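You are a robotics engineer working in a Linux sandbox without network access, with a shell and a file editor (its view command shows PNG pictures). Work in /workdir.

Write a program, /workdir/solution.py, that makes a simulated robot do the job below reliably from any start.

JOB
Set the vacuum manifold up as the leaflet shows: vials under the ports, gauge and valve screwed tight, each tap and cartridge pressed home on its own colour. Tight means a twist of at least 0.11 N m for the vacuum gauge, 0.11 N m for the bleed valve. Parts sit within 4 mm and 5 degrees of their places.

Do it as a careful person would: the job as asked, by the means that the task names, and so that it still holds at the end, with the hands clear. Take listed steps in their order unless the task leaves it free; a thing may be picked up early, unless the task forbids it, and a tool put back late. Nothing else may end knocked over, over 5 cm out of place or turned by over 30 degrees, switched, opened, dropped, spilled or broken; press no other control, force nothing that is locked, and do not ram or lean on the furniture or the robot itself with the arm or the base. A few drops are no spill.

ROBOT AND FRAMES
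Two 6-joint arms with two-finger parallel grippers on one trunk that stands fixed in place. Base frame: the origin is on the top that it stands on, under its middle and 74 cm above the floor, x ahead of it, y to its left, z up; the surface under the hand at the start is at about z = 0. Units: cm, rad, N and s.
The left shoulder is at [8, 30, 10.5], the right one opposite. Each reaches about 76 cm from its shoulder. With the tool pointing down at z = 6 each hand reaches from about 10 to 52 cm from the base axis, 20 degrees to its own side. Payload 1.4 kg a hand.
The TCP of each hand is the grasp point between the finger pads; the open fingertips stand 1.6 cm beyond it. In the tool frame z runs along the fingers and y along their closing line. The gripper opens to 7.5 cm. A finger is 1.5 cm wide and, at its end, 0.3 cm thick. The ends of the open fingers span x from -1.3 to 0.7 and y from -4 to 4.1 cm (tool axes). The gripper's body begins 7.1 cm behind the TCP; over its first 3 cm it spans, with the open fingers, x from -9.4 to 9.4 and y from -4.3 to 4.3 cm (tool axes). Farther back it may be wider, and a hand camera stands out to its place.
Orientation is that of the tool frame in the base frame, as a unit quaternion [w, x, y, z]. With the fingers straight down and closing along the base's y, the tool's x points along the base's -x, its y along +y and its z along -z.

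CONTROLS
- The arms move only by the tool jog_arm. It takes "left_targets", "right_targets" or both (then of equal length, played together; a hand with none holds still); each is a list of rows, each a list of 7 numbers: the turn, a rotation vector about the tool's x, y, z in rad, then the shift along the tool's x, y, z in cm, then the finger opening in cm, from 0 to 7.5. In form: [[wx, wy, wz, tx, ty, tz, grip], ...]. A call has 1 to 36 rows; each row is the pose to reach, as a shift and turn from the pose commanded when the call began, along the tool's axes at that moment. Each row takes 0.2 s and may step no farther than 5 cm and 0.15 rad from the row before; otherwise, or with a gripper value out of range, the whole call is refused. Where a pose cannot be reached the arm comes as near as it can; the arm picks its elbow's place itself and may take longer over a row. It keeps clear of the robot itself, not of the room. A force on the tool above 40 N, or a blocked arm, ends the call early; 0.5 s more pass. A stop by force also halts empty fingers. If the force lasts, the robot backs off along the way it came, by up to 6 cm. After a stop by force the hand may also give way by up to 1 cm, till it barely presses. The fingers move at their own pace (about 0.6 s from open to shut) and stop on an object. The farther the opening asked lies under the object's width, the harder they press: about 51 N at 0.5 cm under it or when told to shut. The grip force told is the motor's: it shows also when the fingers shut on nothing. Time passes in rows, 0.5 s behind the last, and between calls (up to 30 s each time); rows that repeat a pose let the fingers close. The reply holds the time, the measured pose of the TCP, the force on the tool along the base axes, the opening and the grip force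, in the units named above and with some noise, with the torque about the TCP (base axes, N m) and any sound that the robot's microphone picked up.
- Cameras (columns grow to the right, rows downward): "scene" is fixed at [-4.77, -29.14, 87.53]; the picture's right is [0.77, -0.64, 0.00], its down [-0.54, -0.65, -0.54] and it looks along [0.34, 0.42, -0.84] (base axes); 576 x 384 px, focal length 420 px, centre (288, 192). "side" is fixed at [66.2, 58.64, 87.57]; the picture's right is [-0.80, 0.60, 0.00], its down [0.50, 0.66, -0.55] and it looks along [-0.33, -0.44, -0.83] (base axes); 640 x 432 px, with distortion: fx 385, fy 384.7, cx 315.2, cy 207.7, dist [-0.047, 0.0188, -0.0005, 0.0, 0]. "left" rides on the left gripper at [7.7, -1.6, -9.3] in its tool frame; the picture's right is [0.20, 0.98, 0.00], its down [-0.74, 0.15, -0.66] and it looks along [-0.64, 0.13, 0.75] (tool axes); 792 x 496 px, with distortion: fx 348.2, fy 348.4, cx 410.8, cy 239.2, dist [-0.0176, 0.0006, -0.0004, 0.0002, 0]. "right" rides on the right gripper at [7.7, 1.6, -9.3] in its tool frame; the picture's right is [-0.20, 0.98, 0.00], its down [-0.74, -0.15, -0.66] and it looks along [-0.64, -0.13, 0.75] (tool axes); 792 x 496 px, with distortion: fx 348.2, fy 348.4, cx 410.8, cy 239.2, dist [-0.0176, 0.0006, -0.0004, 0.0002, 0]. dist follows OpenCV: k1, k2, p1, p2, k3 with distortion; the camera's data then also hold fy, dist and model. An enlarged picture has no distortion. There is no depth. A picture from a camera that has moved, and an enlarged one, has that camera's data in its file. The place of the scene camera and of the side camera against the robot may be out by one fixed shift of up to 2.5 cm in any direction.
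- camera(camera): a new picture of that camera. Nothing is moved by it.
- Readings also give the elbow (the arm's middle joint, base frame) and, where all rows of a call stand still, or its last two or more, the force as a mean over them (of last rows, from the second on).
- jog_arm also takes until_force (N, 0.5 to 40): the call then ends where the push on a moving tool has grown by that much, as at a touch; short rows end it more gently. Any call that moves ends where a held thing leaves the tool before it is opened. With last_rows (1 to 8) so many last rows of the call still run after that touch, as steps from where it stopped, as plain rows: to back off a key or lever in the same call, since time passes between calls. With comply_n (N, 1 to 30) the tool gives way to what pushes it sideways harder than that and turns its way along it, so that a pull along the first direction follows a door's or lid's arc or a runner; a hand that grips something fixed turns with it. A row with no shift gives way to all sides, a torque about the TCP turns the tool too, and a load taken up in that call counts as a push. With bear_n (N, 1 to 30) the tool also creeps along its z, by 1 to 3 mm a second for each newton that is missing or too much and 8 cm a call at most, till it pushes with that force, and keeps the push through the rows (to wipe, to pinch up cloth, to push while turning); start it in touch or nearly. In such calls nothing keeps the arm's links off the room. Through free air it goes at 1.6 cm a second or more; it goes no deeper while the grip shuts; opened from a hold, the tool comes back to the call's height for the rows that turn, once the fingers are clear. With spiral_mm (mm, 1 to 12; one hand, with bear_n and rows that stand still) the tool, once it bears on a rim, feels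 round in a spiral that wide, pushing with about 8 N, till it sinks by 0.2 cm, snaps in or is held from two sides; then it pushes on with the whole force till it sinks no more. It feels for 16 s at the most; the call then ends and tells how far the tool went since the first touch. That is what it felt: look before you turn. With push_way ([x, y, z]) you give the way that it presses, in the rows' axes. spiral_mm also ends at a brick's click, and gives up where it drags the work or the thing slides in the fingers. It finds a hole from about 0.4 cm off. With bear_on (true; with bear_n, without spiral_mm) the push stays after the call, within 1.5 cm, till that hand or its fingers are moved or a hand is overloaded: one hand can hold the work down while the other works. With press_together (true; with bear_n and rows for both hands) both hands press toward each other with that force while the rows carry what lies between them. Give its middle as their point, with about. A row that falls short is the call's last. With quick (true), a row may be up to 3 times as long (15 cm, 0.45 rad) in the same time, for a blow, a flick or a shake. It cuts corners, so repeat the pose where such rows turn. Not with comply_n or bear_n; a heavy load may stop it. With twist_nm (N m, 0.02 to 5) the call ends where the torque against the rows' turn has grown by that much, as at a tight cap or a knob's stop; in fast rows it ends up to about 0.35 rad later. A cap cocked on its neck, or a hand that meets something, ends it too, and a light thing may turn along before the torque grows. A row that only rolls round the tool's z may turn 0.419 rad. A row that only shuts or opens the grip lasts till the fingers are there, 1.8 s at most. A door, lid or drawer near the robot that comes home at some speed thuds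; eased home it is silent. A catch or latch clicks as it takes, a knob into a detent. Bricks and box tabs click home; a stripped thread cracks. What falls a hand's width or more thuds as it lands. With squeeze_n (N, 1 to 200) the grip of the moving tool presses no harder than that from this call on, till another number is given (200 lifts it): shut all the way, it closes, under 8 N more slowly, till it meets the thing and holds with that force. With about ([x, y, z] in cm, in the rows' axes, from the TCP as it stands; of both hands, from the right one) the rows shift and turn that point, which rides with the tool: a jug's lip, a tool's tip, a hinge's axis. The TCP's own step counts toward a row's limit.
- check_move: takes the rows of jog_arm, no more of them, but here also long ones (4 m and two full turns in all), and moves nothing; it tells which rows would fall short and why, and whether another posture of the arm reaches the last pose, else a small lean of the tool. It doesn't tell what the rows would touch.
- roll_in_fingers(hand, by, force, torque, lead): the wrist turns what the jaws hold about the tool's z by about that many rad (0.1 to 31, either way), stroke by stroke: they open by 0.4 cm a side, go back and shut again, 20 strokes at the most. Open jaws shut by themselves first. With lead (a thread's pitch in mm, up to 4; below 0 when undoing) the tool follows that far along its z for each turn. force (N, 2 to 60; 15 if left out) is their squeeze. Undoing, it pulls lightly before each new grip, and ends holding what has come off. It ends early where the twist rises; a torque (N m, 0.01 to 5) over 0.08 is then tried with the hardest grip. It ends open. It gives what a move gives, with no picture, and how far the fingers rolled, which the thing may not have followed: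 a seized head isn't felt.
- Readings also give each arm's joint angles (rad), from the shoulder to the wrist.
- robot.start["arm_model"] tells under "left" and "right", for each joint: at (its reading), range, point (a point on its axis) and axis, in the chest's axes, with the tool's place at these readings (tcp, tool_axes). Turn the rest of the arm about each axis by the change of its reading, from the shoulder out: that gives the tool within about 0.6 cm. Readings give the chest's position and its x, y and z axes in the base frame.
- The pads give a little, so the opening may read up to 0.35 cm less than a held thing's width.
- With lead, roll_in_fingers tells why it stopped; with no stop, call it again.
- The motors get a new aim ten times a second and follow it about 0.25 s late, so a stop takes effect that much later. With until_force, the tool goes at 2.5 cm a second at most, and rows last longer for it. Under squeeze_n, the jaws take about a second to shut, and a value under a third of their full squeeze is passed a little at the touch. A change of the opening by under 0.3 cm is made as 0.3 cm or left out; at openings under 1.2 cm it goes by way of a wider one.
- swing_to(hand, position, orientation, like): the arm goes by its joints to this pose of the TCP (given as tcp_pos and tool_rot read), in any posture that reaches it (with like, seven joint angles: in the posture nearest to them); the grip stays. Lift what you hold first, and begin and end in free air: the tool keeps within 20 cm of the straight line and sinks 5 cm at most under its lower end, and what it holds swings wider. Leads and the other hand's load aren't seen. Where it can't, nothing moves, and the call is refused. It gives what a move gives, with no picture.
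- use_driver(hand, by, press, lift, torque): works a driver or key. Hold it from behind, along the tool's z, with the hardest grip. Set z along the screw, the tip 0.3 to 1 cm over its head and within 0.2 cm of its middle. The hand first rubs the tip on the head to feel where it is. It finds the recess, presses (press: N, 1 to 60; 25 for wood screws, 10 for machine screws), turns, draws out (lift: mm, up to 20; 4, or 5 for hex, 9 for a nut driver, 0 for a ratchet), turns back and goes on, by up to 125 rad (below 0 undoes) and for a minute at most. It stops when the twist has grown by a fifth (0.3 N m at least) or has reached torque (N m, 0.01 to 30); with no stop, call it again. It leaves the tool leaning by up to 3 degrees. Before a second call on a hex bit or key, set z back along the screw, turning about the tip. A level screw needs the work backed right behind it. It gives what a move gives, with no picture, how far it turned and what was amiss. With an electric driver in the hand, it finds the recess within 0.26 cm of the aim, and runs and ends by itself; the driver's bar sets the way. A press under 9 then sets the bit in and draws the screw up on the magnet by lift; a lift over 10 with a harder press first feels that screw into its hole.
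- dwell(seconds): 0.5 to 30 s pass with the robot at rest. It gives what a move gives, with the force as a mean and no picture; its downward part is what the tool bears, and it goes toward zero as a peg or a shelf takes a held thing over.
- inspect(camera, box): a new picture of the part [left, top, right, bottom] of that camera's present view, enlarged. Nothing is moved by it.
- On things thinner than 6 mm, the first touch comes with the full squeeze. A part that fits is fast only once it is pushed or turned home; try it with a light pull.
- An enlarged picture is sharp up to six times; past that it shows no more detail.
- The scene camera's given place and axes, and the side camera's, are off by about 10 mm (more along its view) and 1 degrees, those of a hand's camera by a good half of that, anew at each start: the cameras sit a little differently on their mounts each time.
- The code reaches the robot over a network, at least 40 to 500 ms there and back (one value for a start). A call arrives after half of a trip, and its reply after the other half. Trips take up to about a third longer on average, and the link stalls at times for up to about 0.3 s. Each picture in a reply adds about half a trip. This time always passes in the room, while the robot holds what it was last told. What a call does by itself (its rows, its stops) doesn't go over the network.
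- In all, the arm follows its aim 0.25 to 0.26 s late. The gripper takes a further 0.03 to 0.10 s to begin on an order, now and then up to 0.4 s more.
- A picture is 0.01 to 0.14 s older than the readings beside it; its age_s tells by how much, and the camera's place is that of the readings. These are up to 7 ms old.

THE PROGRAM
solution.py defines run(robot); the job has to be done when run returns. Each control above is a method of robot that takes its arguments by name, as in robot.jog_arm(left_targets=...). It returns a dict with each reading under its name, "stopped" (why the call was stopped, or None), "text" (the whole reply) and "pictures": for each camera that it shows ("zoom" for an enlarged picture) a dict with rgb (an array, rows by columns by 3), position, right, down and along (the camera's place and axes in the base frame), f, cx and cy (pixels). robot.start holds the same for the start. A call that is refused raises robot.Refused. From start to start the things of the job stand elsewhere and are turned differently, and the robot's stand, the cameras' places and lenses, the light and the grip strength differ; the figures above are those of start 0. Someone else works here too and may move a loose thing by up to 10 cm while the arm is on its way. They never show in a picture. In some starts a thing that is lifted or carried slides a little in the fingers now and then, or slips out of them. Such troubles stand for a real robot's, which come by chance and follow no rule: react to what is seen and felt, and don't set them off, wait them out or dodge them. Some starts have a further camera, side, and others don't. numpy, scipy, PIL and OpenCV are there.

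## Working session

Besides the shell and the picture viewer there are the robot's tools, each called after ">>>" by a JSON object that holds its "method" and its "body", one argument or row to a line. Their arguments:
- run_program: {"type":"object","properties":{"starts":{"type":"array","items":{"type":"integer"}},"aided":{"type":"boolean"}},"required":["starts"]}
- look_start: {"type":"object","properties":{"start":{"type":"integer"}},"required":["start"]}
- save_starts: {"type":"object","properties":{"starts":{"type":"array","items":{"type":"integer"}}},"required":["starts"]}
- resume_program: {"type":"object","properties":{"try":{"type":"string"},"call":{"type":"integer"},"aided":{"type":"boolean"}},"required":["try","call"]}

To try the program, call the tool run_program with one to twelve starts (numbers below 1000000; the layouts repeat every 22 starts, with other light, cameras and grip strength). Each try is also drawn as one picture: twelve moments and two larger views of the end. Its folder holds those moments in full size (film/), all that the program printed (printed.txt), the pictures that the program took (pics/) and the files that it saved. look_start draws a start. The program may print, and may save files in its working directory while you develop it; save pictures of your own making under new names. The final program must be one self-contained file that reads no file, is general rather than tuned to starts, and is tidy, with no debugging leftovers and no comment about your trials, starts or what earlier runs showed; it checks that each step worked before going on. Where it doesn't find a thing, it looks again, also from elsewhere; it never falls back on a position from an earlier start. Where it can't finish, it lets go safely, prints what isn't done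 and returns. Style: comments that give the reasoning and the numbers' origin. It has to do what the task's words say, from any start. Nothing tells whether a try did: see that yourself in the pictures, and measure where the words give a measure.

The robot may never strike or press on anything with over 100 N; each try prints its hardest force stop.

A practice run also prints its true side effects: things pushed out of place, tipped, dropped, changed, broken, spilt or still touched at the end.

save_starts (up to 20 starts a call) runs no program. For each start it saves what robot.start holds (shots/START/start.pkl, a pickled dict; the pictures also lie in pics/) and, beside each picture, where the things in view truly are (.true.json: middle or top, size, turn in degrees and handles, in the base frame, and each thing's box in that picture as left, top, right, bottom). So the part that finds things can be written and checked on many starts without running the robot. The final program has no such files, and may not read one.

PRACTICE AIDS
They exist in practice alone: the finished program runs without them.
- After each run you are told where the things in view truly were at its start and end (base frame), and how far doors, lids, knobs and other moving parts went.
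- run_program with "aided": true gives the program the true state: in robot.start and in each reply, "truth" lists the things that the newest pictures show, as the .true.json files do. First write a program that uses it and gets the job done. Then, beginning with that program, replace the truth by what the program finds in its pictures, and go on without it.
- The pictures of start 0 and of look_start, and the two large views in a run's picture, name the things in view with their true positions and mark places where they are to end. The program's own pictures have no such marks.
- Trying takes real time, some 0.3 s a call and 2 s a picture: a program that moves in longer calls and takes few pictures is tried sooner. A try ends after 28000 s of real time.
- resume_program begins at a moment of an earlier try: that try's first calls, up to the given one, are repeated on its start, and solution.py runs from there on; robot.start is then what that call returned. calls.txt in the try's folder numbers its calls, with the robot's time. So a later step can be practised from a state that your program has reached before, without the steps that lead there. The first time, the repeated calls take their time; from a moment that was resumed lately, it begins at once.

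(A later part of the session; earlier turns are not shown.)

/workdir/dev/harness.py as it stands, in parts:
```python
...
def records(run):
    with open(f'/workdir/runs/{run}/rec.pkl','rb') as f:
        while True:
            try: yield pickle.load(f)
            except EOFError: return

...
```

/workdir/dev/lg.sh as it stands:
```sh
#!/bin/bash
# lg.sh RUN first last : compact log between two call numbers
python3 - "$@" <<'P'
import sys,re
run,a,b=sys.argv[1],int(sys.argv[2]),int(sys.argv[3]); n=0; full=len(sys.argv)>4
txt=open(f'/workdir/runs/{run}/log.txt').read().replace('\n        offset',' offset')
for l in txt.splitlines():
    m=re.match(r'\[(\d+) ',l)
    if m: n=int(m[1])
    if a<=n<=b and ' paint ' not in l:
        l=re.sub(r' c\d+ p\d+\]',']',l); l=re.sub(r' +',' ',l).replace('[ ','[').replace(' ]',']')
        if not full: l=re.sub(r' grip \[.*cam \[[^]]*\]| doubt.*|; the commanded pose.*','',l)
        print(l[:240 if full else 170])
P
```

```bash
cd /workdir/dev; sed -n 1,52p ../src/c_shapes.py; sed -n 70,80p ../src/h_eyes.py; cat p2.py; python p2.py 015 cartridge | head -70
```

```text
from b_vision import *  #dev


# ======================================================================================
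# The things of the kit. Sizes are measured in calibrated hand pictures, to about 0.03 cm.
# Each frame has z = 0 at the thing's foot and z up as it is to stand in the end.
# ======================================================================================

def span(half, middle=0.0):
    return middle - half, middle + half


def turned_edges(eye, profile, looks, step):
    """The outline of a turned part. profile: (radius, z) from foot to top; looks: one for each stretch."""
    rows, profile = [], np.array(profile, float)
    normals = unit(np.diff(profile, axis=0)[:, ::-1] * [1, -1])
    for k, look in enumerate(looks):
        (r0, z0), (r1, z1) = profile[k:k + 2]
        if z1 - z0 > 0.25:
            rows.append(flanks(eye, z0, z1, r0, r1, max(3, round((z1 - z0) / step)), look))
        if k and normals[k - 1, 0] * normals[k, 1] - normals[k - 1, 1] * normals[k, 0] > 0.2:
            # A rim is an outline where one of its two faces is turned to the eye and the other is not.
            rim = circle(0, 0, z0, r0, max(12, round(2 * PI * r0 / step)), look)
            faces = [rim[:, 6:9] * n[0] + EZ * n[1] for n in normals[k - 1:k + 1]]
            a, b = ((f * unit(eye - rim[:, :3])).sum(1) for f in faces)
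            rim[:, 6:9] = unit(faces[0] + faces[1])
            rows.append(rim[a * b < 0])
    return np.vstack(rows)


def turned(profile, looks, marks=(), extra=(), step=0.2, faint=1.0):
    """A round part. marks: (z, radius, look above it) of lines painted round it."""
    solids = [cone(z0, z1, r0, r1) for (r0, z0), (r1, z1) in zip(profile, profile[1:]) if z1 > z0]
    rings = [circle(0, 0, z, r, 24, look) for z, r, look in marks]
    for ring in rings:
        ring[:, 6:9] = -EZ
    return Shape(solids, [*rings, *extra], lambda eye: turned_edges(eye, profile, looks, step), faint)


def box_outline(eye, x, y, z, n, look=ANY):
    """Those edges of a box where a face that is turned to the eye meets one that is not."""
    rows, ends = [], np.array([x, y, z], float)
    for k in range(3):
        i, j = (k + 1) % 3, (k + 2) % 3
        for s, t in ((0, 0), (0, 1), (1, 0), (1, 1)):
            if ((eye[i] > ends[i, s]) == s) != ((eye[j] > ends[j, t]) == t):
                a, out = np.zeros((2, 3)), np.zeros(3)
                a[:, k], a[:, i], a[:, j], out[[i, j]] = ends[k] + [0.08, -0.08], ends[i, s], ends[j, t], [s - .5, t - .5]
                rows.append(line(*a, n, out, look))
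    return np.vstack([NO_EDGES, *rows])


            reply = self.robot.inspect(camera=arm.side, box=np.r_[middle - half, middle + half].round().tolist())
            picture = Picture(reply["pictures"]["zoom"], self.balance.get(arm.side))
        self.balance[arm.side] = picture.balance        # an enlarged picture may show too little bench to tell
        picture.side, picture.opening = arm.side, arm.opening
        picture.q = inverse(arm.side, picture.given @ inv(MOUNTS[arm.side]))[0] + arm.q - arm.read
        picture.robot = [s for each in self.world.arms.values() for s in each.solids() if s.gap(eye[:3, 3]) > 0.5]
        return self.survey.update(picture)


# ======================================================================================
# Finding the big things with no first guess: by their pattern of holes or coloured rings
import re,glob,numpy as np,sys
kind=sys.argv[2]
for f in sorted(glob.glob('/workdir/runs/%s_start*/log.txt'%sys.argv[1])):
    txt=open(f).read().replace('\n        offset',' offset'); cur=None
    def out(res):
        global cur
        if cur and cur['s']: print(f.split('start')[1][:2],cur['c'],cur['h'],'op',cur['o'],'hand',cur['i'],'own %.2f w %.2f'%tuple(np.median(cur['s'],0)),'pecks',cur['p'],'press',cur['pr'],res)
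        cur=cur and dict(cur,s=[],p=0,pr=0)
    for l in txt.splitlines():
        m=re.search(r'^\[(\d+).*take (\w+) (\w+) (\w+) slant (\d+) width (\S+) open \S+ askew (\d+)',l)
        if m: cur=dict(c=m[1],h=f'{m[2][:3]} {m[4][0]} sl{m[5]} ask{m[7]}',o=0,i=0,s=[],p=0,pr=0) if m[3]==kind else None
        if not cur: continue
        m=re.search(r'in hand (\S+) (\d+) .*opening (\S+)',l)
        if m: cur['o'],cur['i']=m[3],m[1]
        m=re.search(r'measure \[(.*?)\] grip',l)
        if m: s=eval(m[1]); cur['s'].append((s[0][0],s[-1][0]))
        cur['p']+=' peck ' in l
        m=re.search(r' press (\d+) of',l)
        if m: cur['pr']=m[1]+'x%d'%(int(str(cur['pr']).split('x')[-1])+1)
        if ' SET ' in l: out('SET')
        if 'TROUBLE' in l: out(l.split('TROUBLE')[1][-22:])
44 308 gre r sl68 ask0 op 1.39 hand 0.76 own 0.93 w 0.91 pecks 8 press 0 rtridge does not go in
44 308 gre r sl68 ask0 op 1.39 hand 0.76 own 0.94 w 0.86 pecks 8 press 0 rtridge does not go in
44 440 gre r sl42 ask0 op 1.35 hand 0.83 own 0.91 w 0.85 pecks 8 press 0 rtridge does not go in
44 440 gre r sl42 ask0 op 1.35 hand 0.83 own 0.93 w 0.82 pecks 8 press 0 rtridge does not go in
44 588 gre r sl55 ask0 op 1.42 hand 0.84 own 0.95 w 0.87 pecks 8 press 0 rtridge does not go in
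44 667 gre l sl42 ask0 op 1.45 hand 1.0 own 1.00 w 0.99 pecks 8 press 0 rtridge does not go in
44 667 gre l sl42 ask0 op 1.45 hand 1.0 own 1.00 w 0.99 pecks 8 press 0 rtridge does not go in
44 784 gre l sl48 ask0 op 1.35 hand 0.89 own 0.98 w 0.88 pecks 8 press 0 rtridge does not go in
46 469 red r sl61 ask0 op 1.41 hand 0.92 own 0.94 w 0.91 pecks 8 press 0 rtridge does not go in
46 469 red r sl61 ask0 op 1.41 hand 0.92 own 0.94 w 0.96 pecks 8 press 0 rtridge does not go in
46 579 red r sl42 ask0 op 1.35 hand 0.98 own 1.00 w 0.89 pecks 8 press 0 rtridge does not go in
46 579 red r sl42 ask0 op 1.35 hand 0.98 own 1.00 w 0.86 pecks 8 press 0 rtridge does not go in
47 293 yel r sl68 ask0 op 1.43 hand 0.93 own 0.89 w 0.88 pecks 8 press 0 rtridge does not go in
47 293 yel r sl68 ask0 op 1.43 hand 0.93 own 1.00 w 0.78 pecks 1 press 18x2 SET
47 376 gre r sl78 ask0 op 1.38 hand 0.95 own 0.93 w 0.81 pecks 8 press 0 rtridge does not go in
47 454 gre r sl42 ask0 op 1.43 hand 0.93 own 0.94 w 0.96 pecks 8 press 0 rtridge does not go in
47 454 gre r sl42 ask0 op 1.43 hand 0.93 own 0.92 w 0.97 pecks 8 press 0 rtridge does not go in
47 597 red r sl78 ask0 op 1.72 hand 0.86 own 0.94 w 0.78 pecks 4 press 0 arm cannot reach there
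47 597 red r sl78 ask0 op 1.72 hand 0.86 own 0.78 w 0.78 pecks 2 press 0 arm cannot reach there
48 253 gre l sl55 ask0 op 1.43 hand 0.87 own 0.94 w 0.82 pecks 8 press 0 rtridge does not go in
48 253 gre l sl55 ask0 op 1.43 hand 0.87 own 0.94 w 0.94 pecks 8 press 0 rtridge does not go in
48 360 gre l sl42 ask0 op 1.43 hand 0.97 own 0.98 w 0.95 pecks 8 press 0 rtridge does not go in
48 360 gre l sl42 ask0 op 1.43 hand 0.97 own 0.98 w 0.97 pecks 8 press 0 rtridge does not go in
48 462 gre l sl42 ask0 op 1.36 hand 1.0 own 1.00 w 0.77 pecks 3 press 23x3 SET
48 531 yel l sl42 ask0 op 1.43 hand 0.98 own 0.96 w 0.97 pecks 8 press 0 rtridge does not go in
48 531 yel l sl42 ask0 op 1.43 hand 0.98 own 0.98 w 0.96 pecks 8 press 0 rtridge does not go in
48 650 yel l sl42 ask0 op 1.36 hand 0.94 own 1.00 w 0.97 pecks 8 press 0 rtridge does not go in
48 650 yel l sl42 ask0 op 1.36 hand 0.94 own 0.97 w 0.93 pecks 8 press 0 rtridge does not go in
49 246 red r sl48 ask0 op 1.43 hand 0.94 own 0.95 w 0.92 pecks 8 press 0 rtridge does not go in
49 246 red r sl48 ask0 op 1.43 hand 0.94 own 0.95 w 0.92 pecks 8 press 0 rtridge does not go in
49 381 yel r sl61 ask0 op 1.44 hand 0.91 own 0.87 w 0.96 pecks 8 press 0 rtridge does not go in
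49 381 yel r sl61 ask0 op 1.44 hand 0.91 own 0.89 w 0.95 pecks 8 press 0 rtridge does not go in
49 499 yel r sl42 ask0 op 1.43 hand 0.93 own 0.94 w 0.96 pecks 8 press 0 rtridge does not go in
49 499 yel r sl42 ask0 op 1.43 hand 0.93 own 0.93 w 0.93 pecks 8 press 0 rtridge does not go in
49 623 gre r sl42 ask0 op 1.36 hand 1.0 own 0.98 w 0.85 pecks 8 press 0 rtridge does not go in
49 623 gre r sl42 ask0 op 1.36 hand 1.0 own 0.98 w 0.90 pecks 8 press 0 rtridge does not go in
49 757 gre r sl42 ask0 op 1.43 hand 0.89 own 0.92 w 0.89 pecks 8 press 0 rtridge does not go in
49 757 gre r sl42 ask0 op 1.43 hand 0.89 own 0.87 w 0.89 pecks 8 press 0 rtridge does not go in
50 302 gre r sl42 ask0 op 1.43 hand 0.98 own 1.00 w 0.89 pecks 8 press 0 rtridge does not go in
50 302 gre r sl42 ask0 op 1.43 hand 0.98 own 0.98 w 0.91 pecks 8 press 0 rtridge does not go in
50 430 gre r sl55 ask0 op 1.34 hand 0.87 own 0.80 w 0.87 pecks 8 press 0 rtridge does not go in
50 430 gre r sl55 ask0 op 1.34 hand 0.87 own 0.84 w 0.93 pecks 8 press 0 rtridge does not go in
50 562 gre l sl42 ask0 op 1.34 hand 0.96 own 0.92 w 0.91 pecks 8 press 0 rtridge does not go in
50 562 gre l sl42 ask0 op 1.34 hand 0.96 own 0.90 w 0.89 pecks 5 press 0 arm cannot reach there
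50 684 gre l sl42 ask0 op 1.43 hand 0.93 own 0.91 w 0.00 pecks 8 press 0 rtridge does not go in
51 331 gre l sl61 ask0 op 1.43 hand 0.88 own 0.92 w 0.91 pecks 8 press 0 rtridge does not go in
51 331 gre l sl61 ask0 op 1.43 hand 0.88 own 0.91 w 0.98 pecks 8 press 0 rtridge does not go in
51 463 gre l sl42 ask0 op 1.35 hand 1.0 own 1.00 w 0.93 pecks 8 press 0 rtridge does not go in
51 463 gre l sl42 ask0 op 1.35 hand 1.0 own 0.98 w 0.97 pecks 8 press 0 rtridge does not go in
51 585 gre l sl42 ask0 op 1.43 hand 0.93 own 0.96 w 0.95 pecks 2 press 18x2 SET
51 618 red l sl60 ask0 op 1.4 hand 0.95 own 0.97 w 0.96 pecks 8 press 0 rtridge does not go in
51 618 red l sl60 ask0 op 1.4 hand 0.95 own 0.97 w 0.94 pecks 8 press 0 rtridge does not go in
52 401 gre r sl78 ask0 op 1.82 hand 0.83 own 0.85 w 0.90 pecks 8 press 0 rtridge does not go in
52 401 gre r sl78 ask0 op 1.82 hand 0.83 own 0.85 w 0.59 pecks 8 press 0 rtridge does not go in
52 539 gre l sl42 ask0 op 1.34 hand 0.97 own 0.94 w 0.97 pecks 8 press 0 rtridge does not go in
52 539 gre l sl42 ask0 op 1.34 hand 0.97 own 0.98 w 0.92 pecks 8 press 0 rtridge does not go in
52 651 gre l sl42 ask0 op 1.42 hand 0.86 own 0.96 w 0.83 pecks 8 press 0 rtridge does not go in
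52 651 gre l sl42 ask0 op 1.42 hand 0.86 own 0.98 w 0.86 pecks 8 press 0 rtridge does not go in
52 773 gre l sl55 ask0 op 1.42 hand 0.93 own 0.91 w 0.90 pecks 8 press 0 rtridge does not go in
54 511 gre r sl90 ask0 op 1.44 hand 0.7 own 0.84 w 0.91 pecks 0 press 0  not where it was seen
54 511 gre r sl90 ask0 op 1.44 hand 0.7 own 0.94 w 0.94 pecks 0 press 0  not where it was seen
55 419 red l sl78 ask0 op 1.37 hand 0.91 own 0.98 w 0.92 pecks 8 press 0 rtridge does not go in
55 419 red l sl78 ask0 op 1.37 hand 0.91 own 0.96 w 0.91 pecks 8 press 0 rtridge does not go in
55 562 red l sl42 ask0 op 1.41 hand 1.0 own 0.98 w 0.88 pecks 8 press 0 rtridge does not go in
55 562 red l sl42 ask0 op 1.41 hand 1.0 own 1.00 w 0.87 pecks 8 press 0 rtridge does not go in
55 682 red l sl42 ask0 op 1.33 hand 0.97 own 0.97 w 0.90 pecks 8 press 0 rtridge does not go in
```

```bash
cd /workdir/dev; cat p1.py; bash lg.sh 015_start47 293 375 | cut -c1-230 | tail -40; bash lg.sh 015_start51 585 618 | cut -c1-230
```

```text
import re,glob,numpy as np,sys
import cv2
num=lambda s:[float(x) for x in s.split()]
rows={'tap':[],'cartridge':[]}
for f in sorted(glob.glob('/workdir/runs/%s_start*/log.txt'%sys.argv[1])):
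    txt=open(f).read().replace('\n        offset',' offset'); kind=None; pk=None
    for l in txt.splitlines():
        m=re.search(r'take \w+ (tap|cartridge)',l)
        if m: kind=m[1]
        m=re.search(r'peck (\d) start \[(.*?)\] left \[(.*?)\] force \[(.*?)\]',l)
        if m: pk=(int(m[1]),num(m[3]),num(m[4])); continue
        m=re.search(r'offset \[(.*?)\] tilt \[(.*?)\]',l)
        if m and pk and kind:
            o=num(m[1]); t=num(m[2]); rows[kind].append((np.hypot(*o[:2]),o[2],np.hypot(*t),pk[1][2],pk[2][2],int(f.split('start')[1][:2]),pk[0],np.hypot(*pk[1][:2]))); pk=None

im=np.full((800,1200,3),255,np.uint8)
def plot(i,j,X,Y,C,xl,yl,t):
    x0,y0=600*j+40,400*i+360
    px=lambda x:int(x0+(x-xl[0])/(xl[1]-xl[0])*540); py=lambda y:int(y0-(y-yl[0])/(yl[1]-yl[0])*340)
    for x in np.arange(np.ceil(xl[0]*10),xl[1]*10+.1)/10: cv2.line(im,(px(x),y0),(px(x),y0-340),(220,220,220)); cv2.putText(im,'%.1f'%x,(px(x)-10,y0+14),0,.35,(0,0,0))
    for y in np.arange(np.ceil(yl[0]*10),yl[1]*10+.1)/10: cv2.line(im,(x0,py(y)),(x0+540,py(y)),(220,220,220)); cv2.putText(im,'%.1f'%y,(x0-34,py(y)+4),0,.35,(0,0,0))
    cols=cv2.applyColorMap(np.uint8(np.clip(C,0,1)*255)[:,None],cv2.COLORMAP_JET)[:,0]
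    for x,y,c in zip(X,Y,cols): cv2.circle(im,(px(x),py(y)),3,tuple(int(v) for v in c),-1,cv2.LINE_AA)
    cv2.putText(im,t,(x0,y0-345),0,.45,(0,0,0))
for k,kind in enumerate(rows):
    R=np.array(rows[kind]); print(kind,len(R))
    plot(0,k,R[:,0],R[:,1],R[:,2]/5,(0,1),(-.3,1.1),kind+' aside vs height, colour tilt 0..5')
    plot(1,k,R[:,3],R[:,1],(R[:,5]-44)/11,(-.4,1.2),(-.3,1.1),'joint height vs seen height, colour start')
cv2.imwrite('/workdir/v/a.png',im)
[293 t708] take yellow cartridge right slant 68 width 1.6 open 3.4 askew 0 score 0.94 125 moved [0.07 0.08 -0.04] at [15.75 -41.65 0.9]
[295 t712] close on [0.05 -0.1 0.01] [0.05 -0.1 0.01] spare 0.9
[296 t714] opening 1.43 want 1.6
[298 t716] in hand 0.93 46 [0.1 -0.5 -0. -0.01 -0.01 0.06] opening 1.43
[302 t740] post left 474 107 worth 1.19 far 28 up 0.21
[304 t740] measure [(0.91, 44, 0), (0.54, 107, 2), (0.76, 51, 4), (0.65, 209, 2), (0.82, 87, 0), (0.71, 94, 0)] offset [-0.07 -0.03 2.35] tilt [1.2 2.] yaw -121.2
[309 t748] peck 0 start [-0.04 -0.07 0.05] left [-0.29 0.02 0.57] force [-1.4 -1.1 5.9]
[311 t748] measure [(0.86, 35, 0), (0.55, 93, 1), (0.2, 60, 0), (0.55, 191, 3), (0.79, 82, 0), (0.88, 94, 2)] offset [-0.18 -0.15 0.67] tilt [2.1 0.7] yaw -121.8
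[317 t757] peck 1 start [-0.06 0.19 -0.22] left [-0.18 -0.13 0.64] force [-2.9 -0.4 6.]
[319 t757] measure [(0.86, 37, 0), (0.53, 93, 0), (0.24, 59, 0), (0.57, 189, 2), (0.82, 82, 0), (0.85, 93, 1)] offset [-0.17 -0.2 0.66] tilt [2.1 0.4] yaw -121.3
[323 t764] peck 2 start [-0.05 0.03 -0.] left [-0.23 0.26 0.81] force [-2. -0.1 4.5]
[325 t764] measure [(0.92, 38, 0), (0.54, 84, 0), (0.2, 54, 0), (0.56, 189, 2), (0.82, 82, 0), (0.86, 92, 1)] offset [-0.16 0.25 0.83] tilt [2.5 0.1] yaw -121.9
[330 t772] peck 3 start [-0.05 -0. -0.14] left [-0.35 -0.16 0.7] force [-4.2 -1. 6.8]
[332 t772] measure [(0.89, 37, 0), (0.53, 87, 0), (0.2, 59, 0), (0.52, 196, 2), (0.84, 80, 0), (0.91, 91, 2)] offset [-0.22 -0.21 0.7] tilt [2.4 0.5] yaw -121.6
[336 t779] peck 4 start [0.01 0.04 -0.01] left [0.46 -0.29 0.09] force [-0.1 -2.2 1.8]
[338 t779] measure [(0.94, 36, 0), (0.54, 111, 5), (0.61, 77, 2), (0.58, 187, 4), (0.81, 80, 1), (0.92, 85, 0)] offset [0.8 0.06 -0.01] tilt [1.1 1.5] yaw -120.8
[344 t789] peck 5 start [-0.01 0.13 0.08] left [-0.22 -0.06 0.7] force [-3.7 -0.6 6.9]
[346 t789] measure [(0.92, 37, 0), (0.55, 94, 0), (0.73, 55, 1), (0.59, 185, 5), (0.76, 82, 1), (0.92, 95, 0)] offset [-0.08 0.02 0.68] tilt [2.8 1.9] yaw -121.3
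[349 t795] peck 6 start [0.03 -0.07 0.07] left [-0.19 -0.26 0.68] force [-0.4 -1.8 7.3]
[351 t795] measure [(0.89, 36, 0), (0.48, 88, 0), (0.74, 57, 0), (0.62, 183, 5), (0.81, 78, 1), (0.89, 96, 0)] offset [-0.06 0.01 0.68] tilt [2.5 0.4] yaw -120.6
[353 t800] peck 7 start [0.07 0.03 -0.07] left [-0.01 -0.07 0.82] force [-2.5 0.4 8.1]
[355 t800] measure [(0.89, 38, 0), (0.52, 97, 1), (0.73, 55, 0), (0.6, 176, 4), (0.81, 80, 1), (0.87, 94, 0)] offset [0.12 -0.26 0.78] tilt [2.5 1.4] yaw -121.3
[356 t802] TROUBLE the yellow cartridge does not go in
[360 t824] post left 444 106 worth 0.8 far 31 up 0.36
[362 t824] measure [(1.0, 46, 0), (0.65, 66, 1), (0.02, 51, 0), (0.46, 115, 3), (1.0, 54, 1), (0.78, 55, 2)] offset [0.1 0.2 2.13] tilt [-0.3 -1.3] yaw -53.1
[365 t830] peck 0 start [0.01 0. -0.05] left [-0.22 -0.17 0.53] force [1.2 -1.7 8.1]
[367 t830] measure [(1.0, 35, 0), (0.67, 27, 0), (0.37, 65, 2), (0.43, 119, 1), (1.0, 52, 1), (0.58, 60, 0)] offset [-0.09 -0.03 0.49] tilt [2.1 -0.1] yaw -53.5
[368 t832] press 8 of 36 [-0.16 -0.06 0.26] [-1.5 -1. 6.6] lean [0.4 -0.7 0.] open 1.43 snaps 0
[369 t835] SAID heard: snap
[369 t835] press 18 of 36 [0.06 -0. -0.22] [-2. 0.8 6.5] lean [-0.9 0.5 -0.1] open 1.43 snaps 1
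[370 t836] eased [0.02 -0.05 -0.17] [0.2 2.6 3.1]
[374 t841] measure [(0.97, 105, 1), (0.44, 27, 0), (0.6, 5, 0), (0.43, 115, 0), (0.92, 50, 0), (0.92, 95, 4)] offset [0.22 -0.12 -0.13] tilt [-0.2 -0.2] yaw -53.7
[374 t841] SET yellow cartridge
[374 t841] PLAN green cartridge 5.3
[585 t1122] take green cartridge left slant 42 width 1.6 open 3.4 askew 0 score 0.88 110 moved [0.07 -0.11 -0.03] at [46.5 37.11 0.98]
[590 t1131] close on [-0.08 -0.28 0.09] [-0.05 0.1 -0.03] spare 0.9
[591 t1133] opening 1.43 want 1.6
[593 t1135] in hand 0.93 45 [-0.1 -0.9 -0.1 -0.03 0.01 0.1] opening 1.43
[595 t1145] post right stays 555 96 worth 0.8 far 32 up 0.23
[597 t1145] measure [(0.96, 49, 0), (0.77, 202, 0), (0.0, 0, 0), (0.5, 159, 0), (0.81, 77, 0), (0.93, 75, 0)] offset [-0.07 0.01 1.91] tilt [-1.2 -1.6] yaw 24.7
[600 t1151] peck 0 start [0.03 0. -0.25] left [0.04 0.07 0.47] force [-2.8 -1.7 8.2]
[602 t1151] measure [(0.96, 49, 0), (0.76, 207, 0), (0.0, 0, 0), (0.39, 150, 0), (0.82, 71, 0), (0.96, 94, 1)] offset [-0.01 0.06 0.55] tilt [-0.8 0.] yaw 24.7
[606 t1159] peck 1 start [0.04 -0.06 0.09] left [0.03 0.12 0.66] force [-2.5 -2.5 7.7]
[608 t1159] measure [(0.94, 50, 0), (0.79, 203, 0), (0.0, 0, 0), (0.47, 145, 0), (0.82, 72, 0), (0.93, 98, 1)] offset [-0.02 0.07 0.52] tilt [-0.9 -1.1] yaw 24.5
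[609 t1161] press 8 of 34 [-0.08 0.09 0.43] [-1.1 -1. 7.2] lean [1.1 -0.4 0.] open 1.43 snaps 0
[610 t1164] SAID heard: snap stops so far: 5
[610 t1164] press 18 of 34 [-0.17 0.03 -0.16] [1.1 -3.1 5.4] lean [0.4 0.3 0.3] open 1.43 snaps 1
[611 t1166] eased [-0.19 0.09 -0.12] [0.8 -5.1 3.5]
[615 t1169] measure [(1.0, 35, 0), (0.74, 195, 0), (0.0, 6, 0), (0.47, 156, 0), (0.78, 64, 0), (0.96, 85, 1)] offset [0.12 -0.1 -0.06] tilt [-1.5 1.1] yaw 24.5
[615 t1169] SET green cartridge
[615 t1169] PLAN red cartridge 8.1
[618 t1184] take red cartridge left slant 60 width 1.6 open 2.1 askew 0 score 0.94 112 moved [0.06 0.05 -0.02] at [49.32 16.79 0.9]
```

```bash
cd /workdir/dev; rm -f ../v/*.png; python p1.py 015
```

```text
tap 87
cartridge 481
```

View /workdir/v/a.png

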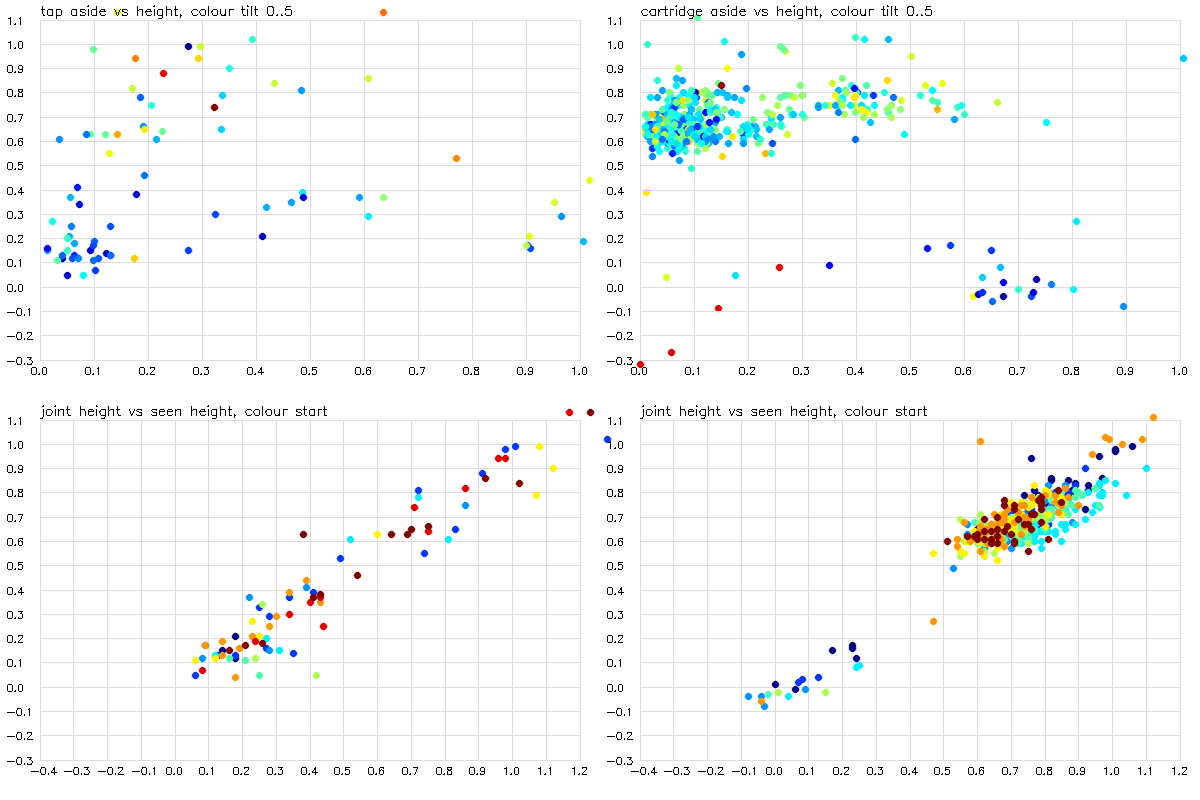

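```bash
cd /workdir/dev; cat tv.py; bash lg.sh 015_start51 230 270 | cut -c1-250
```

```text
# tv.py RUN first last [cols] : sheet of the traced fits of calls first..last
from sv import *
import c_shapes as C
def shape(name):
    w=name.split(); 
    if w[0] in COLOURS: return getattr(C,w[1]+'_shape')(COLOURS[w[0]])
    return getattr(C,w[0]+'_shape')()
def traces(run):
    with open(f'/workdir/runs/{run}/trace.pkl','rb') as f:
        while True:
            try: yield pickle.load(f)
            except EOFError: return
def pic(d): p=Picture.__new__(Picture); p.__dict__.update(d); return p
if __name__=='__main__':
    run=sys.argv[1]; want=[]
    for a in sys.argv[2].split(','): want+=range(int(a.split('-')[0]),int(a.split('-')[-1])+1)
    cols=int(sys.argv[3]) if len(sys.argv)>3 else 2; k=1.5/cols if cols>1 else 1; G={}
    for call,tag,d,items in traces(run):
        if call in want: G.setdefault(call,[pic(d),[],[]]); G[call][1]+=items; G[call][2].append(tag)
    ims=[]
    for call,(p,items,tags) in G.items():
        im=cv2.resize(p.rgb[...,::-1],None,fx=k,fy=k,interpolation=cv2.INTER_AREA)
        for name,M in items if len(sys.argv)<5 else ():
            o=Outline(p,shape(name),M)
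            if len(o.uv):
                off,ok=o.match(max(2,.1*o.scale))
                for u,g,f in zip(o.uv,ok,off): cv2.circle(im,tuple((u*k*16).round().astype(int).tolist()),14,(0,255,0) if g and abs(f)<max(1,.05*o.scale) else (255,0,255),-1,cv2.LINE_AA,4)
        ims.append(label(cv2.resize(im,(int(792*k),int(496*k))),f'{call} {p.side} '+'; '.join(tags)))
    os.system('rm -f /workdir/v/a.png'); sheet(ims,cols)
[230 t542] opening 1.05 want 1.12
[232 t544] in hand 0.62 29 [-0. 0.8 0.1 -0.23 0.02 -0.12] opening 1.05
[235 t561] post left 303 34 worth 0.66 far 35 up 0.49
[237 t561] measure [(0.55, 38, 0), (0.65, 83, 0), (0.61, 140, 1), (0.25, 57, 0)] offset [-0.2 -0.4 2.12] tilt [0.9 2.] yaw 52.4
[242 t570] peck 0 start [-0.04 0.03 -0.21] left [0.09 0.41 1.07] force [8.8 2.3 5.3]
[244 t570] measure [(0.47, 36, 0), (0.59, 49, 3), (0.6, 115, 0), (0.14, 66, 0)] offset [-0.19 -0.28 0.79] tilt [-0.5 -1.6] yaw 52.6
[250 t579] peck 1 start [-0.15 -0.13 -0.89] left [-0.17 0.03 1.08] force [10.2 3.3 5.]
[252 t579] measure [(0.46, 26, 0), (0.57, 58, 0), (0.6, 121, 0), (0.18, 67, 0)] offset [-0.26 -0.09 0.99] tilt [-0.1 -0.] yaw 52.5
[258 t588] peck 2 start [0.03 0.05 0.29] left [0.11 0.03 1.12] force [2.8 0.3 5.5]
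[260 t588] measure [(0.52, 23, 0), (0.72, 50, 1), (0.61, 120, 0), (0.16, 67, 0)] offset [-0.02 -0.35 0.9] tilt [-1.2 -1.6] yaw 52.4
[264 t596] peck 3 start [-0.03 -0.03 0.03] left [0.36 -0.15 0.25] force [1. -0.7 3.5]
[266 t596] measure [(0.52, 29, 0), (0.5, 54, 2), (0.55, 102, 0), (0.24, 55, 0)] offset [0.37 -0.18 0.21] tilt [-0.2 0.3] yaw 52.5
[267 t598] press 8 of 29 [0.45 0.08 0.37] [-6.2 -2.1 7.4] lean [0.5 -0.2 0.1] open 1.05 snaps 0
[268 t602] press 18 of 29 [0.48 0.07 0.39] [-6.9 -2.4 6.8] lean [0.3 0.1 0.1] open 1.05 snaps 0
[269 t605] press 23 of 29 [0.56 0.01 0.27] [-6.4 -2.1 7.7] lean [-0.1 0.6 0.1] open 1.05 snaps 0
[270 t609] press 27 of 29 [0.55 0.02 0.22] [-7.6 -3.5 6.9] lean [-0.1 0.7 -0.] open 1.05 snaps 0
```

```bash
cd /workdir/dev; python tv.py 015_start51 231,232,236,237,243,244 2 raw; cp ../v/a.png ../v/b.png; python tv.py 015_start51 231,232,236,237,243,244 2
```

```text
(no output)
```

View /workdir/v/a.png

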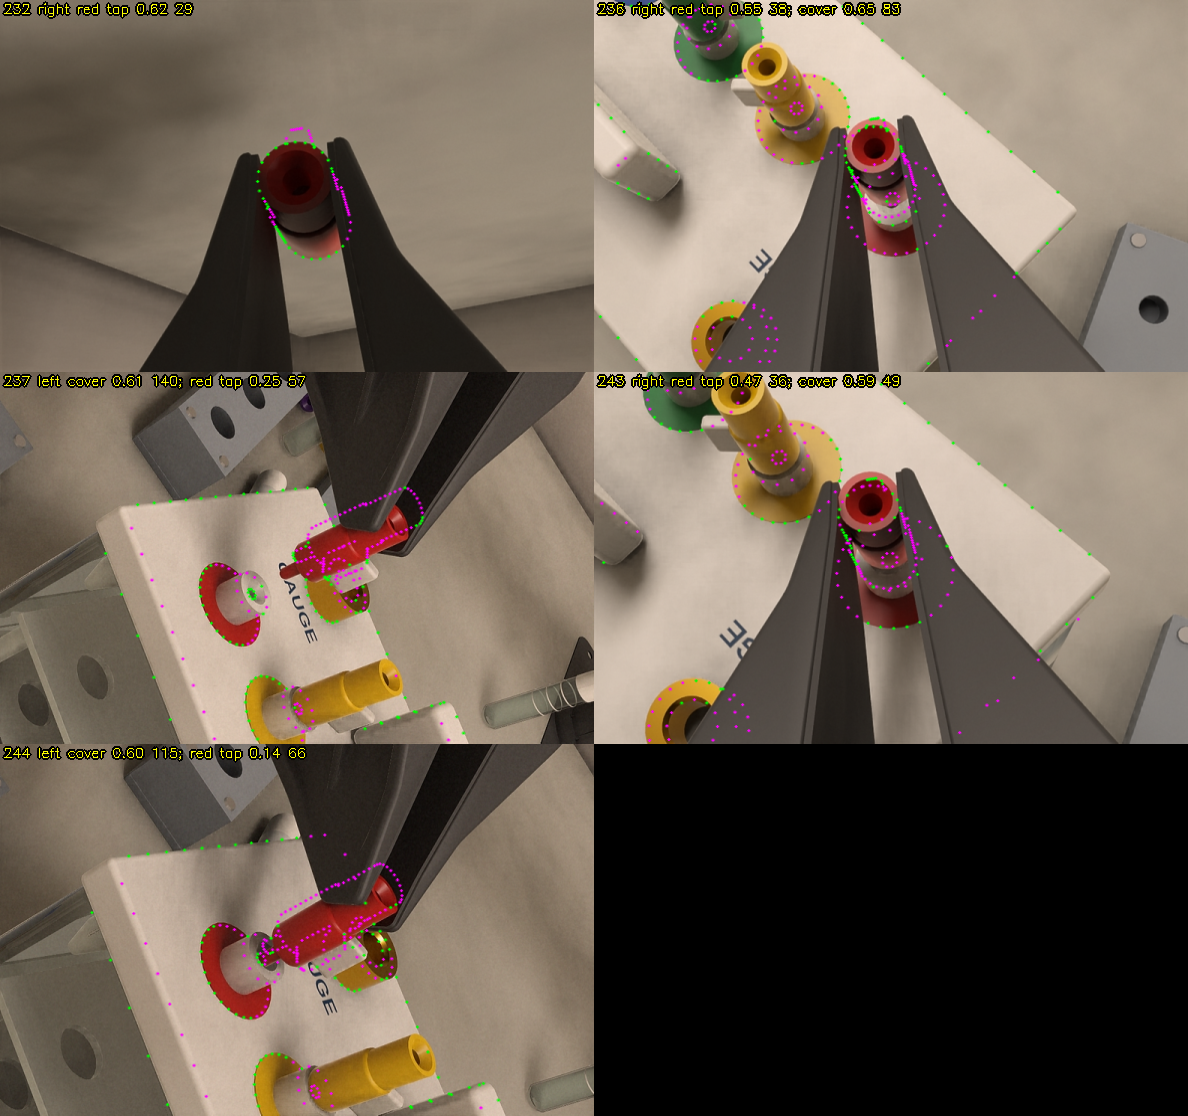

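```bash
cd /workdir/dev; cat > q1.py <<'E'
from harness import *
import collections,re,sys
C=collections.Counter(); S=collections.Counter(); K=None
for d in sorted(glob.glob('/workdir/runs/01[345]_start*')):
    if not os.path.exists(d+'/rec.pkl'): continue
    for r in records(d.split('/')[-1]):
        o=r[3]
        if r[1]=='inspect' and K is None: K=list(o)
        if o.get('heard'): C[(r[1],str(o['heard']))]+=1
        if o.get('stopped'): S[(r[1],re.sub(r'[\d.]+','#',str(o['stopped']))[:110])]+=1
print(K); print(C); 
for k,v in S.items(): print(v,k)
E
python q1.py; grep -n "def fused" -B2 -A28 ../src/i_find.py; cat all2.sh; cat r2.py
```

```text
['stopped', 'text', '4.71 times; it has an f, cx and cy of its own']
Counter({('jog_arm', 'snap'): 53, ('jog_arm', 'pop'): 13, ('jog_arm', 'thud'): 3, ('swing_to', 'pop'): 1})
7 ('jog_arm', 'stopped in row # (left hand): the held thing left the tool; the commanded pose is now the measured one')
44 ('jog_arm', 'stopped in row # (right hand): the arm was blocked; the commanded pose is now the measured one')
3 ('jog_arm', 'stopped in row # (left hand): the force on the tool passed its limit at # N (the readings are from after the s')
1 ('jog_arm', 'stopped in row # (right hand): the force on the tool passed its limit at # N (the readings are from after the ')
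7 ('jog_arm', 'stopped in row # (left hand): the arm was blocked; the commanded pose is now the measured one')
1 ('jog_arm', 'stopped in row # (right hand): the held thing left the tool; the commanded pose is now the measured one')
45-
46-
47:def fused(views, P, measure):
48-    """The mean over the views of measure(picture, pixels) at each point. A point that few of them show counts less."""
49-    total, weights, rows = 0, 0.5, P.reshape(len(P), -1, 3)
50-    for view in views:
51-        uv, weight = view.look(rows)
52-        total, weights = total + measure(view.picture, uv) * weight[..., None], weights + weight[..., None]
53-    return (total / weights).reshape(P.shape[:-1] + (-1,))
54-
55-
56-def paint_at(picture, uv):
57-    return np.concatenate([sample(four, uv / 2 - 0.25) for four in paints(picture)], -1) / np.float32(255)
58-
59-
60-def best_views(views, point, count):
61-    """Those that show a point best, from sides as different as may be."""
62-    worth = np.array([view.look(point + lattice([-1, -1, 0], [1, 1, 0], 1)[:, :, 0])[1].mean() for view in views])
63-    sides, chosen = unit([view.eye - point for view in views]), []
64-    while len(chosen) < count and worth.max() > 0.03:
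65-        k = worth.argmax()
66-        chosen.append(views[k])
67-        worth = worth * np.clip(angle_between(sides, sides[k]) / 0.5, 0.4, 1) * (np.arange(len(views)) != k)
68-    return chosen
69-
70-
71-def peaks(field, least, apart):
72-    """Indices of a field's local maxima over least, the highest first."""
73-    found = np.argwhere((field == ndimage.maximum_filter(field, 2 * apart + 1)) & (field > least))
74-    return found[np.argsort(-field[tuple(found.T)])]
75-
#!/bin/bash
L="${@:-$(seq 0 21)}"
echo $L | tr ' ' '\n' | xargs -P2 -I{} sh -c 'python r2.py {} > /tmp/r2_{}.txt 2>&1'
for n in $L; do echo "== $n: $(grep -c '\] stage' /tmp/r2_$n.txt) stages; $(tail -1 /tmp/r2_$n.txt | cut -c1-150)"; grep "TROUBLE" /tmp/r2_$n.txt | cut -d']' -f2 | sort | uniq -c | sort -rn | head -4 | cut -c1-120; done
# offline smoke test of the job: stored survey + a fake robot; pictures tell nothing
from fake import *
from sv import *
from m_job import *
import m_job,k_hands; k_hands.paint_on=lambda *a:1
m_job.save=lambda *a:0; STATE.update(until=1e9,short=False)
class F2(Fake):
    def inspect(s,camera,box):
        r=s.camera(camera); return dict(pictures=dict(zoom=r['pictures'][camera]))
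    def jog_arm(s,**k):
        r=Fake.jog_arm(s,**k); side='left' if 'left_targets' in k else 'right'
        if r[side+'_opening']==0: r[side+'_opening']=s.now[side+'_opening']=s.job.now.width
        return r
    def put(s,side,M):
        r=Fake.put(s,side,M)
        if hasattr(s,'job') and s.job.arms[side].load is not None:
            q=inverse(side,M)[0]; q=q-s.job.arms[side].bearing(q); old=s.last.get(side,q); q=np.clip(np.clip(old,q-LAG[:,0],q+LAG[:,0]),Q_LOW,Q_HIGH); s.now[side+'_joint angles']=reading_of(side,q)
        s.last[side]=joints_of(side,s.now[side+'_joint angles']); return dict(s.now)
    last={}
    def roll_in_fingers(s,**k): return dict(s.now)
def make(n,old=None):
    old=old or restore(f'/workdir/dev/sv/{n}.pkl'); F=F2(n); S=Job(Tap(F)); F.job=S; S.survey=S.eyes.survey=old.survey; S.calibrating=False
    for s,a in S.arms.items(): a.model=old.survey.arms[s]; a.anchor(old.arms[s].q)
    for k,t in old.world.things.items(): S.world.things[k].pose=t.pose
    for t in S.parts:
        if t.pose is not None: t.pose=shift(0,0,max(KINDS[t.kind].rests[:,1].min()-.08-middle_of(t)[2],0))@t.pose
    S.unseen.pose=None; S.walls.pose=S.holders.pose
    S.sought=lambda thing,M,*a:Fit(M,np.eye(6)*1e4,100,.9)
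    S.arms["right"].parked[0] = np.interp(S.walls.pose[1, 3], [-35, -27, -10], [-1, -0.6, 0])
    grasp=S.grasp
    def t2(arm,thing,*c): S.now=thing; return grasp(arm,thing,*c)
    S.grasp=t2; S.now=S.tank
    def s2(p):
        angle,arm,grip=S.best_stroke(p); log('   strokes',arm.side,round(angle,2),np.degrees(angle_between(grip[:3,2],-EZ)).round())
        tools=shift(p.pose[:3,3])@turn(EZ,[0,-angle/2,-angle])@grip; S.reach(arm,shift(0,0,2.5)@tools[0],6); S.watch(arm,p,tools); p.pose=S.places[p].pose; S.done(p)
    S.screw=s2
    for a in S.arms.values():
        def push(f,*x,a=a):
            if f[0]>2: a.move(shift(0,0,-S.from_seat(a)[2])@a.tool); a.snaps+=f[0]>20
        a.push=push
    S.seek_manifold=lambda:0
    def seek(p): raise Trouble('not found')
    S.seek=seek
    return S
if __name__=='__main__':
    for n in map(int,sys.argv[1:]): S=make(n); [S.do_step(x) for x in S.steps()]; S.withdraw(); log('END',[p.name for x in S.steps() for p in x if p not in S.built])
```

```bash
cd /workdir/dev; cat > q1.py <<'E'
from harness import *
import collections,re,sys
for d in sorted(glob.glob('/workdir/runs/01[45]_start*')):
    if not os.path.exists(d+'/rec.pkl'): continue
    out=[]
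    for r in records(d.split('/')[-1]):
        o=r[3]
        if o.get('heard') or 'left the tool' in str(o.get('stopped')): out.append(f"{r[0]}{r[1][0]}:{o.get('heard') or 'LEFT'}")
    print(d[-11:],' '.join(out))
E
python q1.py; grep -h "SAID" ../runs/015*/log.txt | cut -d']' -f2- | sed 's/[0-9.]\+/#/g' | cut -c1-200 | sort | uniq -c | sort -rn | head -20
```

```text
014_start33 596j:snap 724j:snap 784j:pop 790j:snap 814j:pop 820j:snap 951s:pop 952j:snap 973j:pop 976j:snap 1007j:pop 1008j:snap
014_start34 272j:LEFT
014_start35 
014_start36 
014_start37 79j:LEFT
014_start38 
014_start39 567j:LEFT 627j:thud 726j:snap
014_start40 936j:snap 1174j:pop 1175j:snap 1194j:pop 1215j:snap 1403j:pop 1417j:snap 1452j:pop
014_start41 622j:LEFT 698j:snap 763j:snap 830j:snap 939j:snap 1074j:snap
014_start42 
014_start43 702j:LEFT 846j:snap 1058j:snap
015_start44 193j:snap 222j:snap 286j:snap 736j:pop
015_start46 190j:thud 339j:snap 405j:snap 462j:snap
015_start47 185j:snap 228j:snap 285j:snap 369j:snap
015_start48 155j:snap 214j:snap 242j:snap 424j:pop 496j:snap 498j:thud
015_start49 179j:snap 208j:snap 238j:snap
015_start50 196j:snap 224j:snap 278j:snap
015_start51 153j:snap 199j:snap 322j:snap 610j:snap
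015_start52 203j:snap 233j:snap 394j:snap
015_start53 
015_start54 156j:snap 204j:snap 249j:snap 270j:pop 497j:pop 498j:snap 499j:pop
015_start55 279j:snap 363j:snap 410j:snap
     23  SAID heard: snap
     10  SAID left hand out of reach, approached as far as the arm can: row # (row #: the arm would meet the robot's body; short by # cm and # rad) stops so far: #
      9  SAID left hand out of reach, approached as far as the arm can: row # (row #: the arm would meet the robot's body; short by # cm and # rad)
      7  SAID heard: snap stops so far: #
      4  SAID the right forearm leant on something, up to # N stops so far: #
      4  SAID heard: pop
      3  SAID the left forearm leant on something, up to # N stops so far: #
      2  SAID right hand out of reach, approached as far as the arm can: row # (row #: the arm would meet the other arm; short by # cm and # rad)
      2  SAID left hand out of reach, approached as far as the arm can: row # (row #: the arm would meet the robot's body; short by # cm and # rad) heard: snap
      2  SAID heard: thud stops so far: #
      1  SAID the right forearm leant on something, up to # N stops so far: # stopped in row # (right hand): the arm was blocked; the commanded pose is now the measured one
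      1  SAID right hand out of reach, approached as far as the arm can: row # (row #: the arm would meet the other arm; short by # cm and # rad) the right forearm leant on something, up to # N stops so far: 
      1  SAID right hand out of reach, approached as far as the arm can: row # (row #: the arm would meet the other arm; short by # cm and # rad) the left forearm leant on something, up to # N stops so far: #
      1  SAID right hand out of reach, approached as far as the arm can: row # (row #: the arm can't take that pose from this posture; short by # cm and # rad) stops so far: #
      1  SAID left hand out of reach, approached as far as the arm can: row # (row #: the arm would meet the other arm; short by # cm and # rad)
      1  SAID left hand out of reach, approached as far as the arm can: row # (row #: the arm can't take that pose from this posture; short by # cm and # rad)
      1  SAID heard: snap stops so far: # stopped in row # (right hand): the arm was blocked; the commanded pose is now the measured one
      1  SAID heard: snap stops so far: # stopped in row # (left hand): the arm was blocked; the commanded pose is now the measured one
      1  SAID heard: pop stops so far: #
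```

```bash
cd /workdir/dev; bash lg.sh 014_start33 776 792 | cut -c1-200; echo; bash lg.sh 014_start40 1165 1176 | cut -c1-200; grep -c "robot's body" ../runs/015*/log.txt | tr '\n' ' '; grep -h "robot's body" ../runs/015*/log.txt | cut -c1-22,75-180 | head -24
```

```text
[778 t1854] take yellow tap left slant 30 width 1.12 open 2.9 askew 0 score 0.66 93 moved [0.01 0.05 -0.] at [21.8 17.76 13.61]
[783 t1864] close on [-0.13 0.1 -0.12] [-0.04 0.02 -0.07] spare 0.9
[784 t1866] SAID heard: pop
[784 t1866] opening 1.09 want 1.12
[784 t1866] post right stays 426 85 worth 1.08 far 28 up 0.19
[786 t1866] measure [(0.43, 54, 0), (0.64, 94, 0), (0.62, 164, 0), (0.86, 36, 0)] offset [0.08 -0.16 0.12] tilt [-1.2 2.2] yaw 130.1
[787 t1870] press 8 [0.04 -0.12 0.03] [-2.3 3.5 5.6] lean [-1.1 0.3 -0.] open 1.09
[788 t1871] press 14 [-0.09 -0.07 -0.09] [0.1 2.4 13.8] lean [0.2 0.2 -0.1] open 1.09
[789 t1873] press 19 [-0.23 0. -0.24] [2.3 0. 20.] lean [0.5 0.5 -0.1] open 1.09
[790 t1875] SAID heard: snap
[790 t1875] press 30 [-0.48 0.09 -0.56] [4. -2.3 29.] lean [0.5 -1. -0.1] open 1.09
[791 t1876] press 30 [-0.39 0.12 -0.59] [-1.5 3.9 26.6] lean [1.5 -1.2 0.3] open 1.09
[792 t1878] press 30 [-0.47 0.11 -0.6] [-5.5 -2. 27.2] lean [0.7 0.3 0.2] open 1.09

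[1166 t2068] measure [(1.0, 14, 0), (0.57, 115, 1), (0.6, 77, 0), (0.89, 9, 0)] offset [-0.09 -0. 0.11] tilt [0.4 0.6] yaw -167.4
[1167 t2069] press 8 [-0. -0.05 0.05] [-1.8 2.2 4.7] lean [-0.1 -0.5 0.1] open 1.11
[1168 t2070] press 14 [0.12 0.07 -0.05] [-2.6 0.8 12.4] lean [0.4 0. 0.1] open 1.11
[1169 t2072] press 19 [0.21 0.32 -0.28] [0. -1.9 20.7] lean [0.6 0.6 -0.1] open 1.11
[1170 t2073] press 30 [0.3 0.3 -0.83] [4.5 -1.7 29.4] lean [-0.4 -0.6 -0.] open 1.11
[1171 t2074] press 30 [0.29 0.29 -0.84] [-3.9 4.8 26.6] lean [0.2 0. 0.] open 1.11
[1172 t2075] press 30 [0.29 0.4 -0.93] [-5.2 3.3 26.6] lean [0. 0.9 -0.1] open 1.11
[1173 t2077] press 30 [0.26 0.37 -0.98] [1.7 -2.9 33.2] lean [-1.2 -0.2 -0.1] open 1.11
[1174 t2079] SAID head pan, tilt: [0.187, 0.937] heard: pop
[1174 t2079] eased [-0.23 0.03 0.03] [-3.6 4.8 -0.5]
[1175 t2080] SAID head pan, tilt: [0.187, 0.937] heard: snap
../runs/015_start44/log.txt:6 ../runs/015_start46/log.txt:2 ../runs/015_start47/log.txt:0 ../runs/015_start48/log.txt:0 ../runs/015_start49/log.txt:0 ../runs/015_start50/log.txt:2 ../runs/015_start51/log.txt:0 ../runs/015_start52/log.txt:8 ../runs/015_start53/log.txt:0 ../runs/015_start54/log.txt:3 ../runs/015_start55/log.txt:0 [276 t609 c64 p82] SAIrm can: row 5 (row 5: the arm would meet the robot's body; short by 0.6 cm and 0.035 rad)
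[278 t612 c64 p82] SAIrm can: row 7 (row 7: the arm would meet the robot's body; short by 1.2 cm and 0.052 rad)
[280 t615 c64 p82] SAIrm can: row 6 (row 6: the arm would meet the robot's body; short by 0.4 cm and 0.017 rad)
[282 t617 c65 p82] SAIrm can: row 6 (row 6: the arm would meet the robot's body; short by 0.6 cm and 0.035 rad)
[284 t620 c65 p82] SAIrm can: row 6 (row 6: the arm would meet the robot's body; short by 1.1 cm and 0.052 rad)
[286 t622 c65 p82] SAIrm can: row 6 (row 6: the arm would meet the robot's body; short by 1.0 cm and 0.035 rad) heard: snap
[294 t661 c61 p94] SAIrm can: row 1 (row 1: the arm would meet the robot's body; short by 0.3 cm and 0.017 rad) stops so far: 1
[296 t663 c61 p94] SAIrm can: row 1 (row 1: the arm would meet the robot's body; short by 1.2 cm and 0.017 rad) stops so far: 1
[182 t461 c53 p63] SAIrm can: row 15 (row 15: the arm would meet the robot's body; short by 2.4 cm and 0.052 rad)
[184 t465 c53 p63] SAIrm can: row 8 (row 8: the arm would meet the robot's body; short by 1.1 cm and 0.087 rad)
[363 t720 c70 p109] SAarm can: row 1 (row 1: the arm would meet the robot's body; short by 0.9 cm and 0.035 rad) stops so far: 1
[365 t722 c70 p109] SAarm can: row 3 (row 3: the arm would meet the robot's body; short by 1.6 cm and 0.07 rad) stops so far: 1
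[367 t724 c70 p109] SAarm can: row 3 (row 3: the arm would meet the robot's body; short by 1.4 cm and 0.07 rad) stops so far: 1
[369 t726 c70 p109] SAarm can: row 3 (row 3: the arm would meet the robot's body; short by 2.4 cm and 0.105 rad) stops so far: 1
[371 t728 c70 p109] SAarm can: row 3 (row 3: the arm would meet the robot's body; short by 1.8 cm and 0.087 rad) stops so far: 1
[373 t730 c70 p109] SAarm can: row 2 (row 2: the arm would meet the robot's body; short by 0.5 cm and 0.017 rad) stops so far: 1
[375 t732 c70 p109] SAarm can: row 3 (row 3: the arm would meet the robot's body; short by 2.1 cm and 0.087 rad) stops so far: 1
[377 t734 c70 p109] SAarm can: row 3 (row 3: the arm would meet the robot's body; short by 2.2 cm and 0.105 rad) stops so far: 1
[200 t446 c48 p67] SAIrm can: row 4 (row 4: the arm would meet the robot's body; short by 1.2 cm and 0.052 rad)
[202 t449 c48 p67] SAIrm can: row 6 (row 6: the arm would meet the robot's body; short by 1.6 cm and 0.07 rad)
[204 t452 c48 p67] SAIrm can: row 6 (row 6: the arm would meet the robot's body; short by 1.7 cm and 0.087 rad) heard: snap
```

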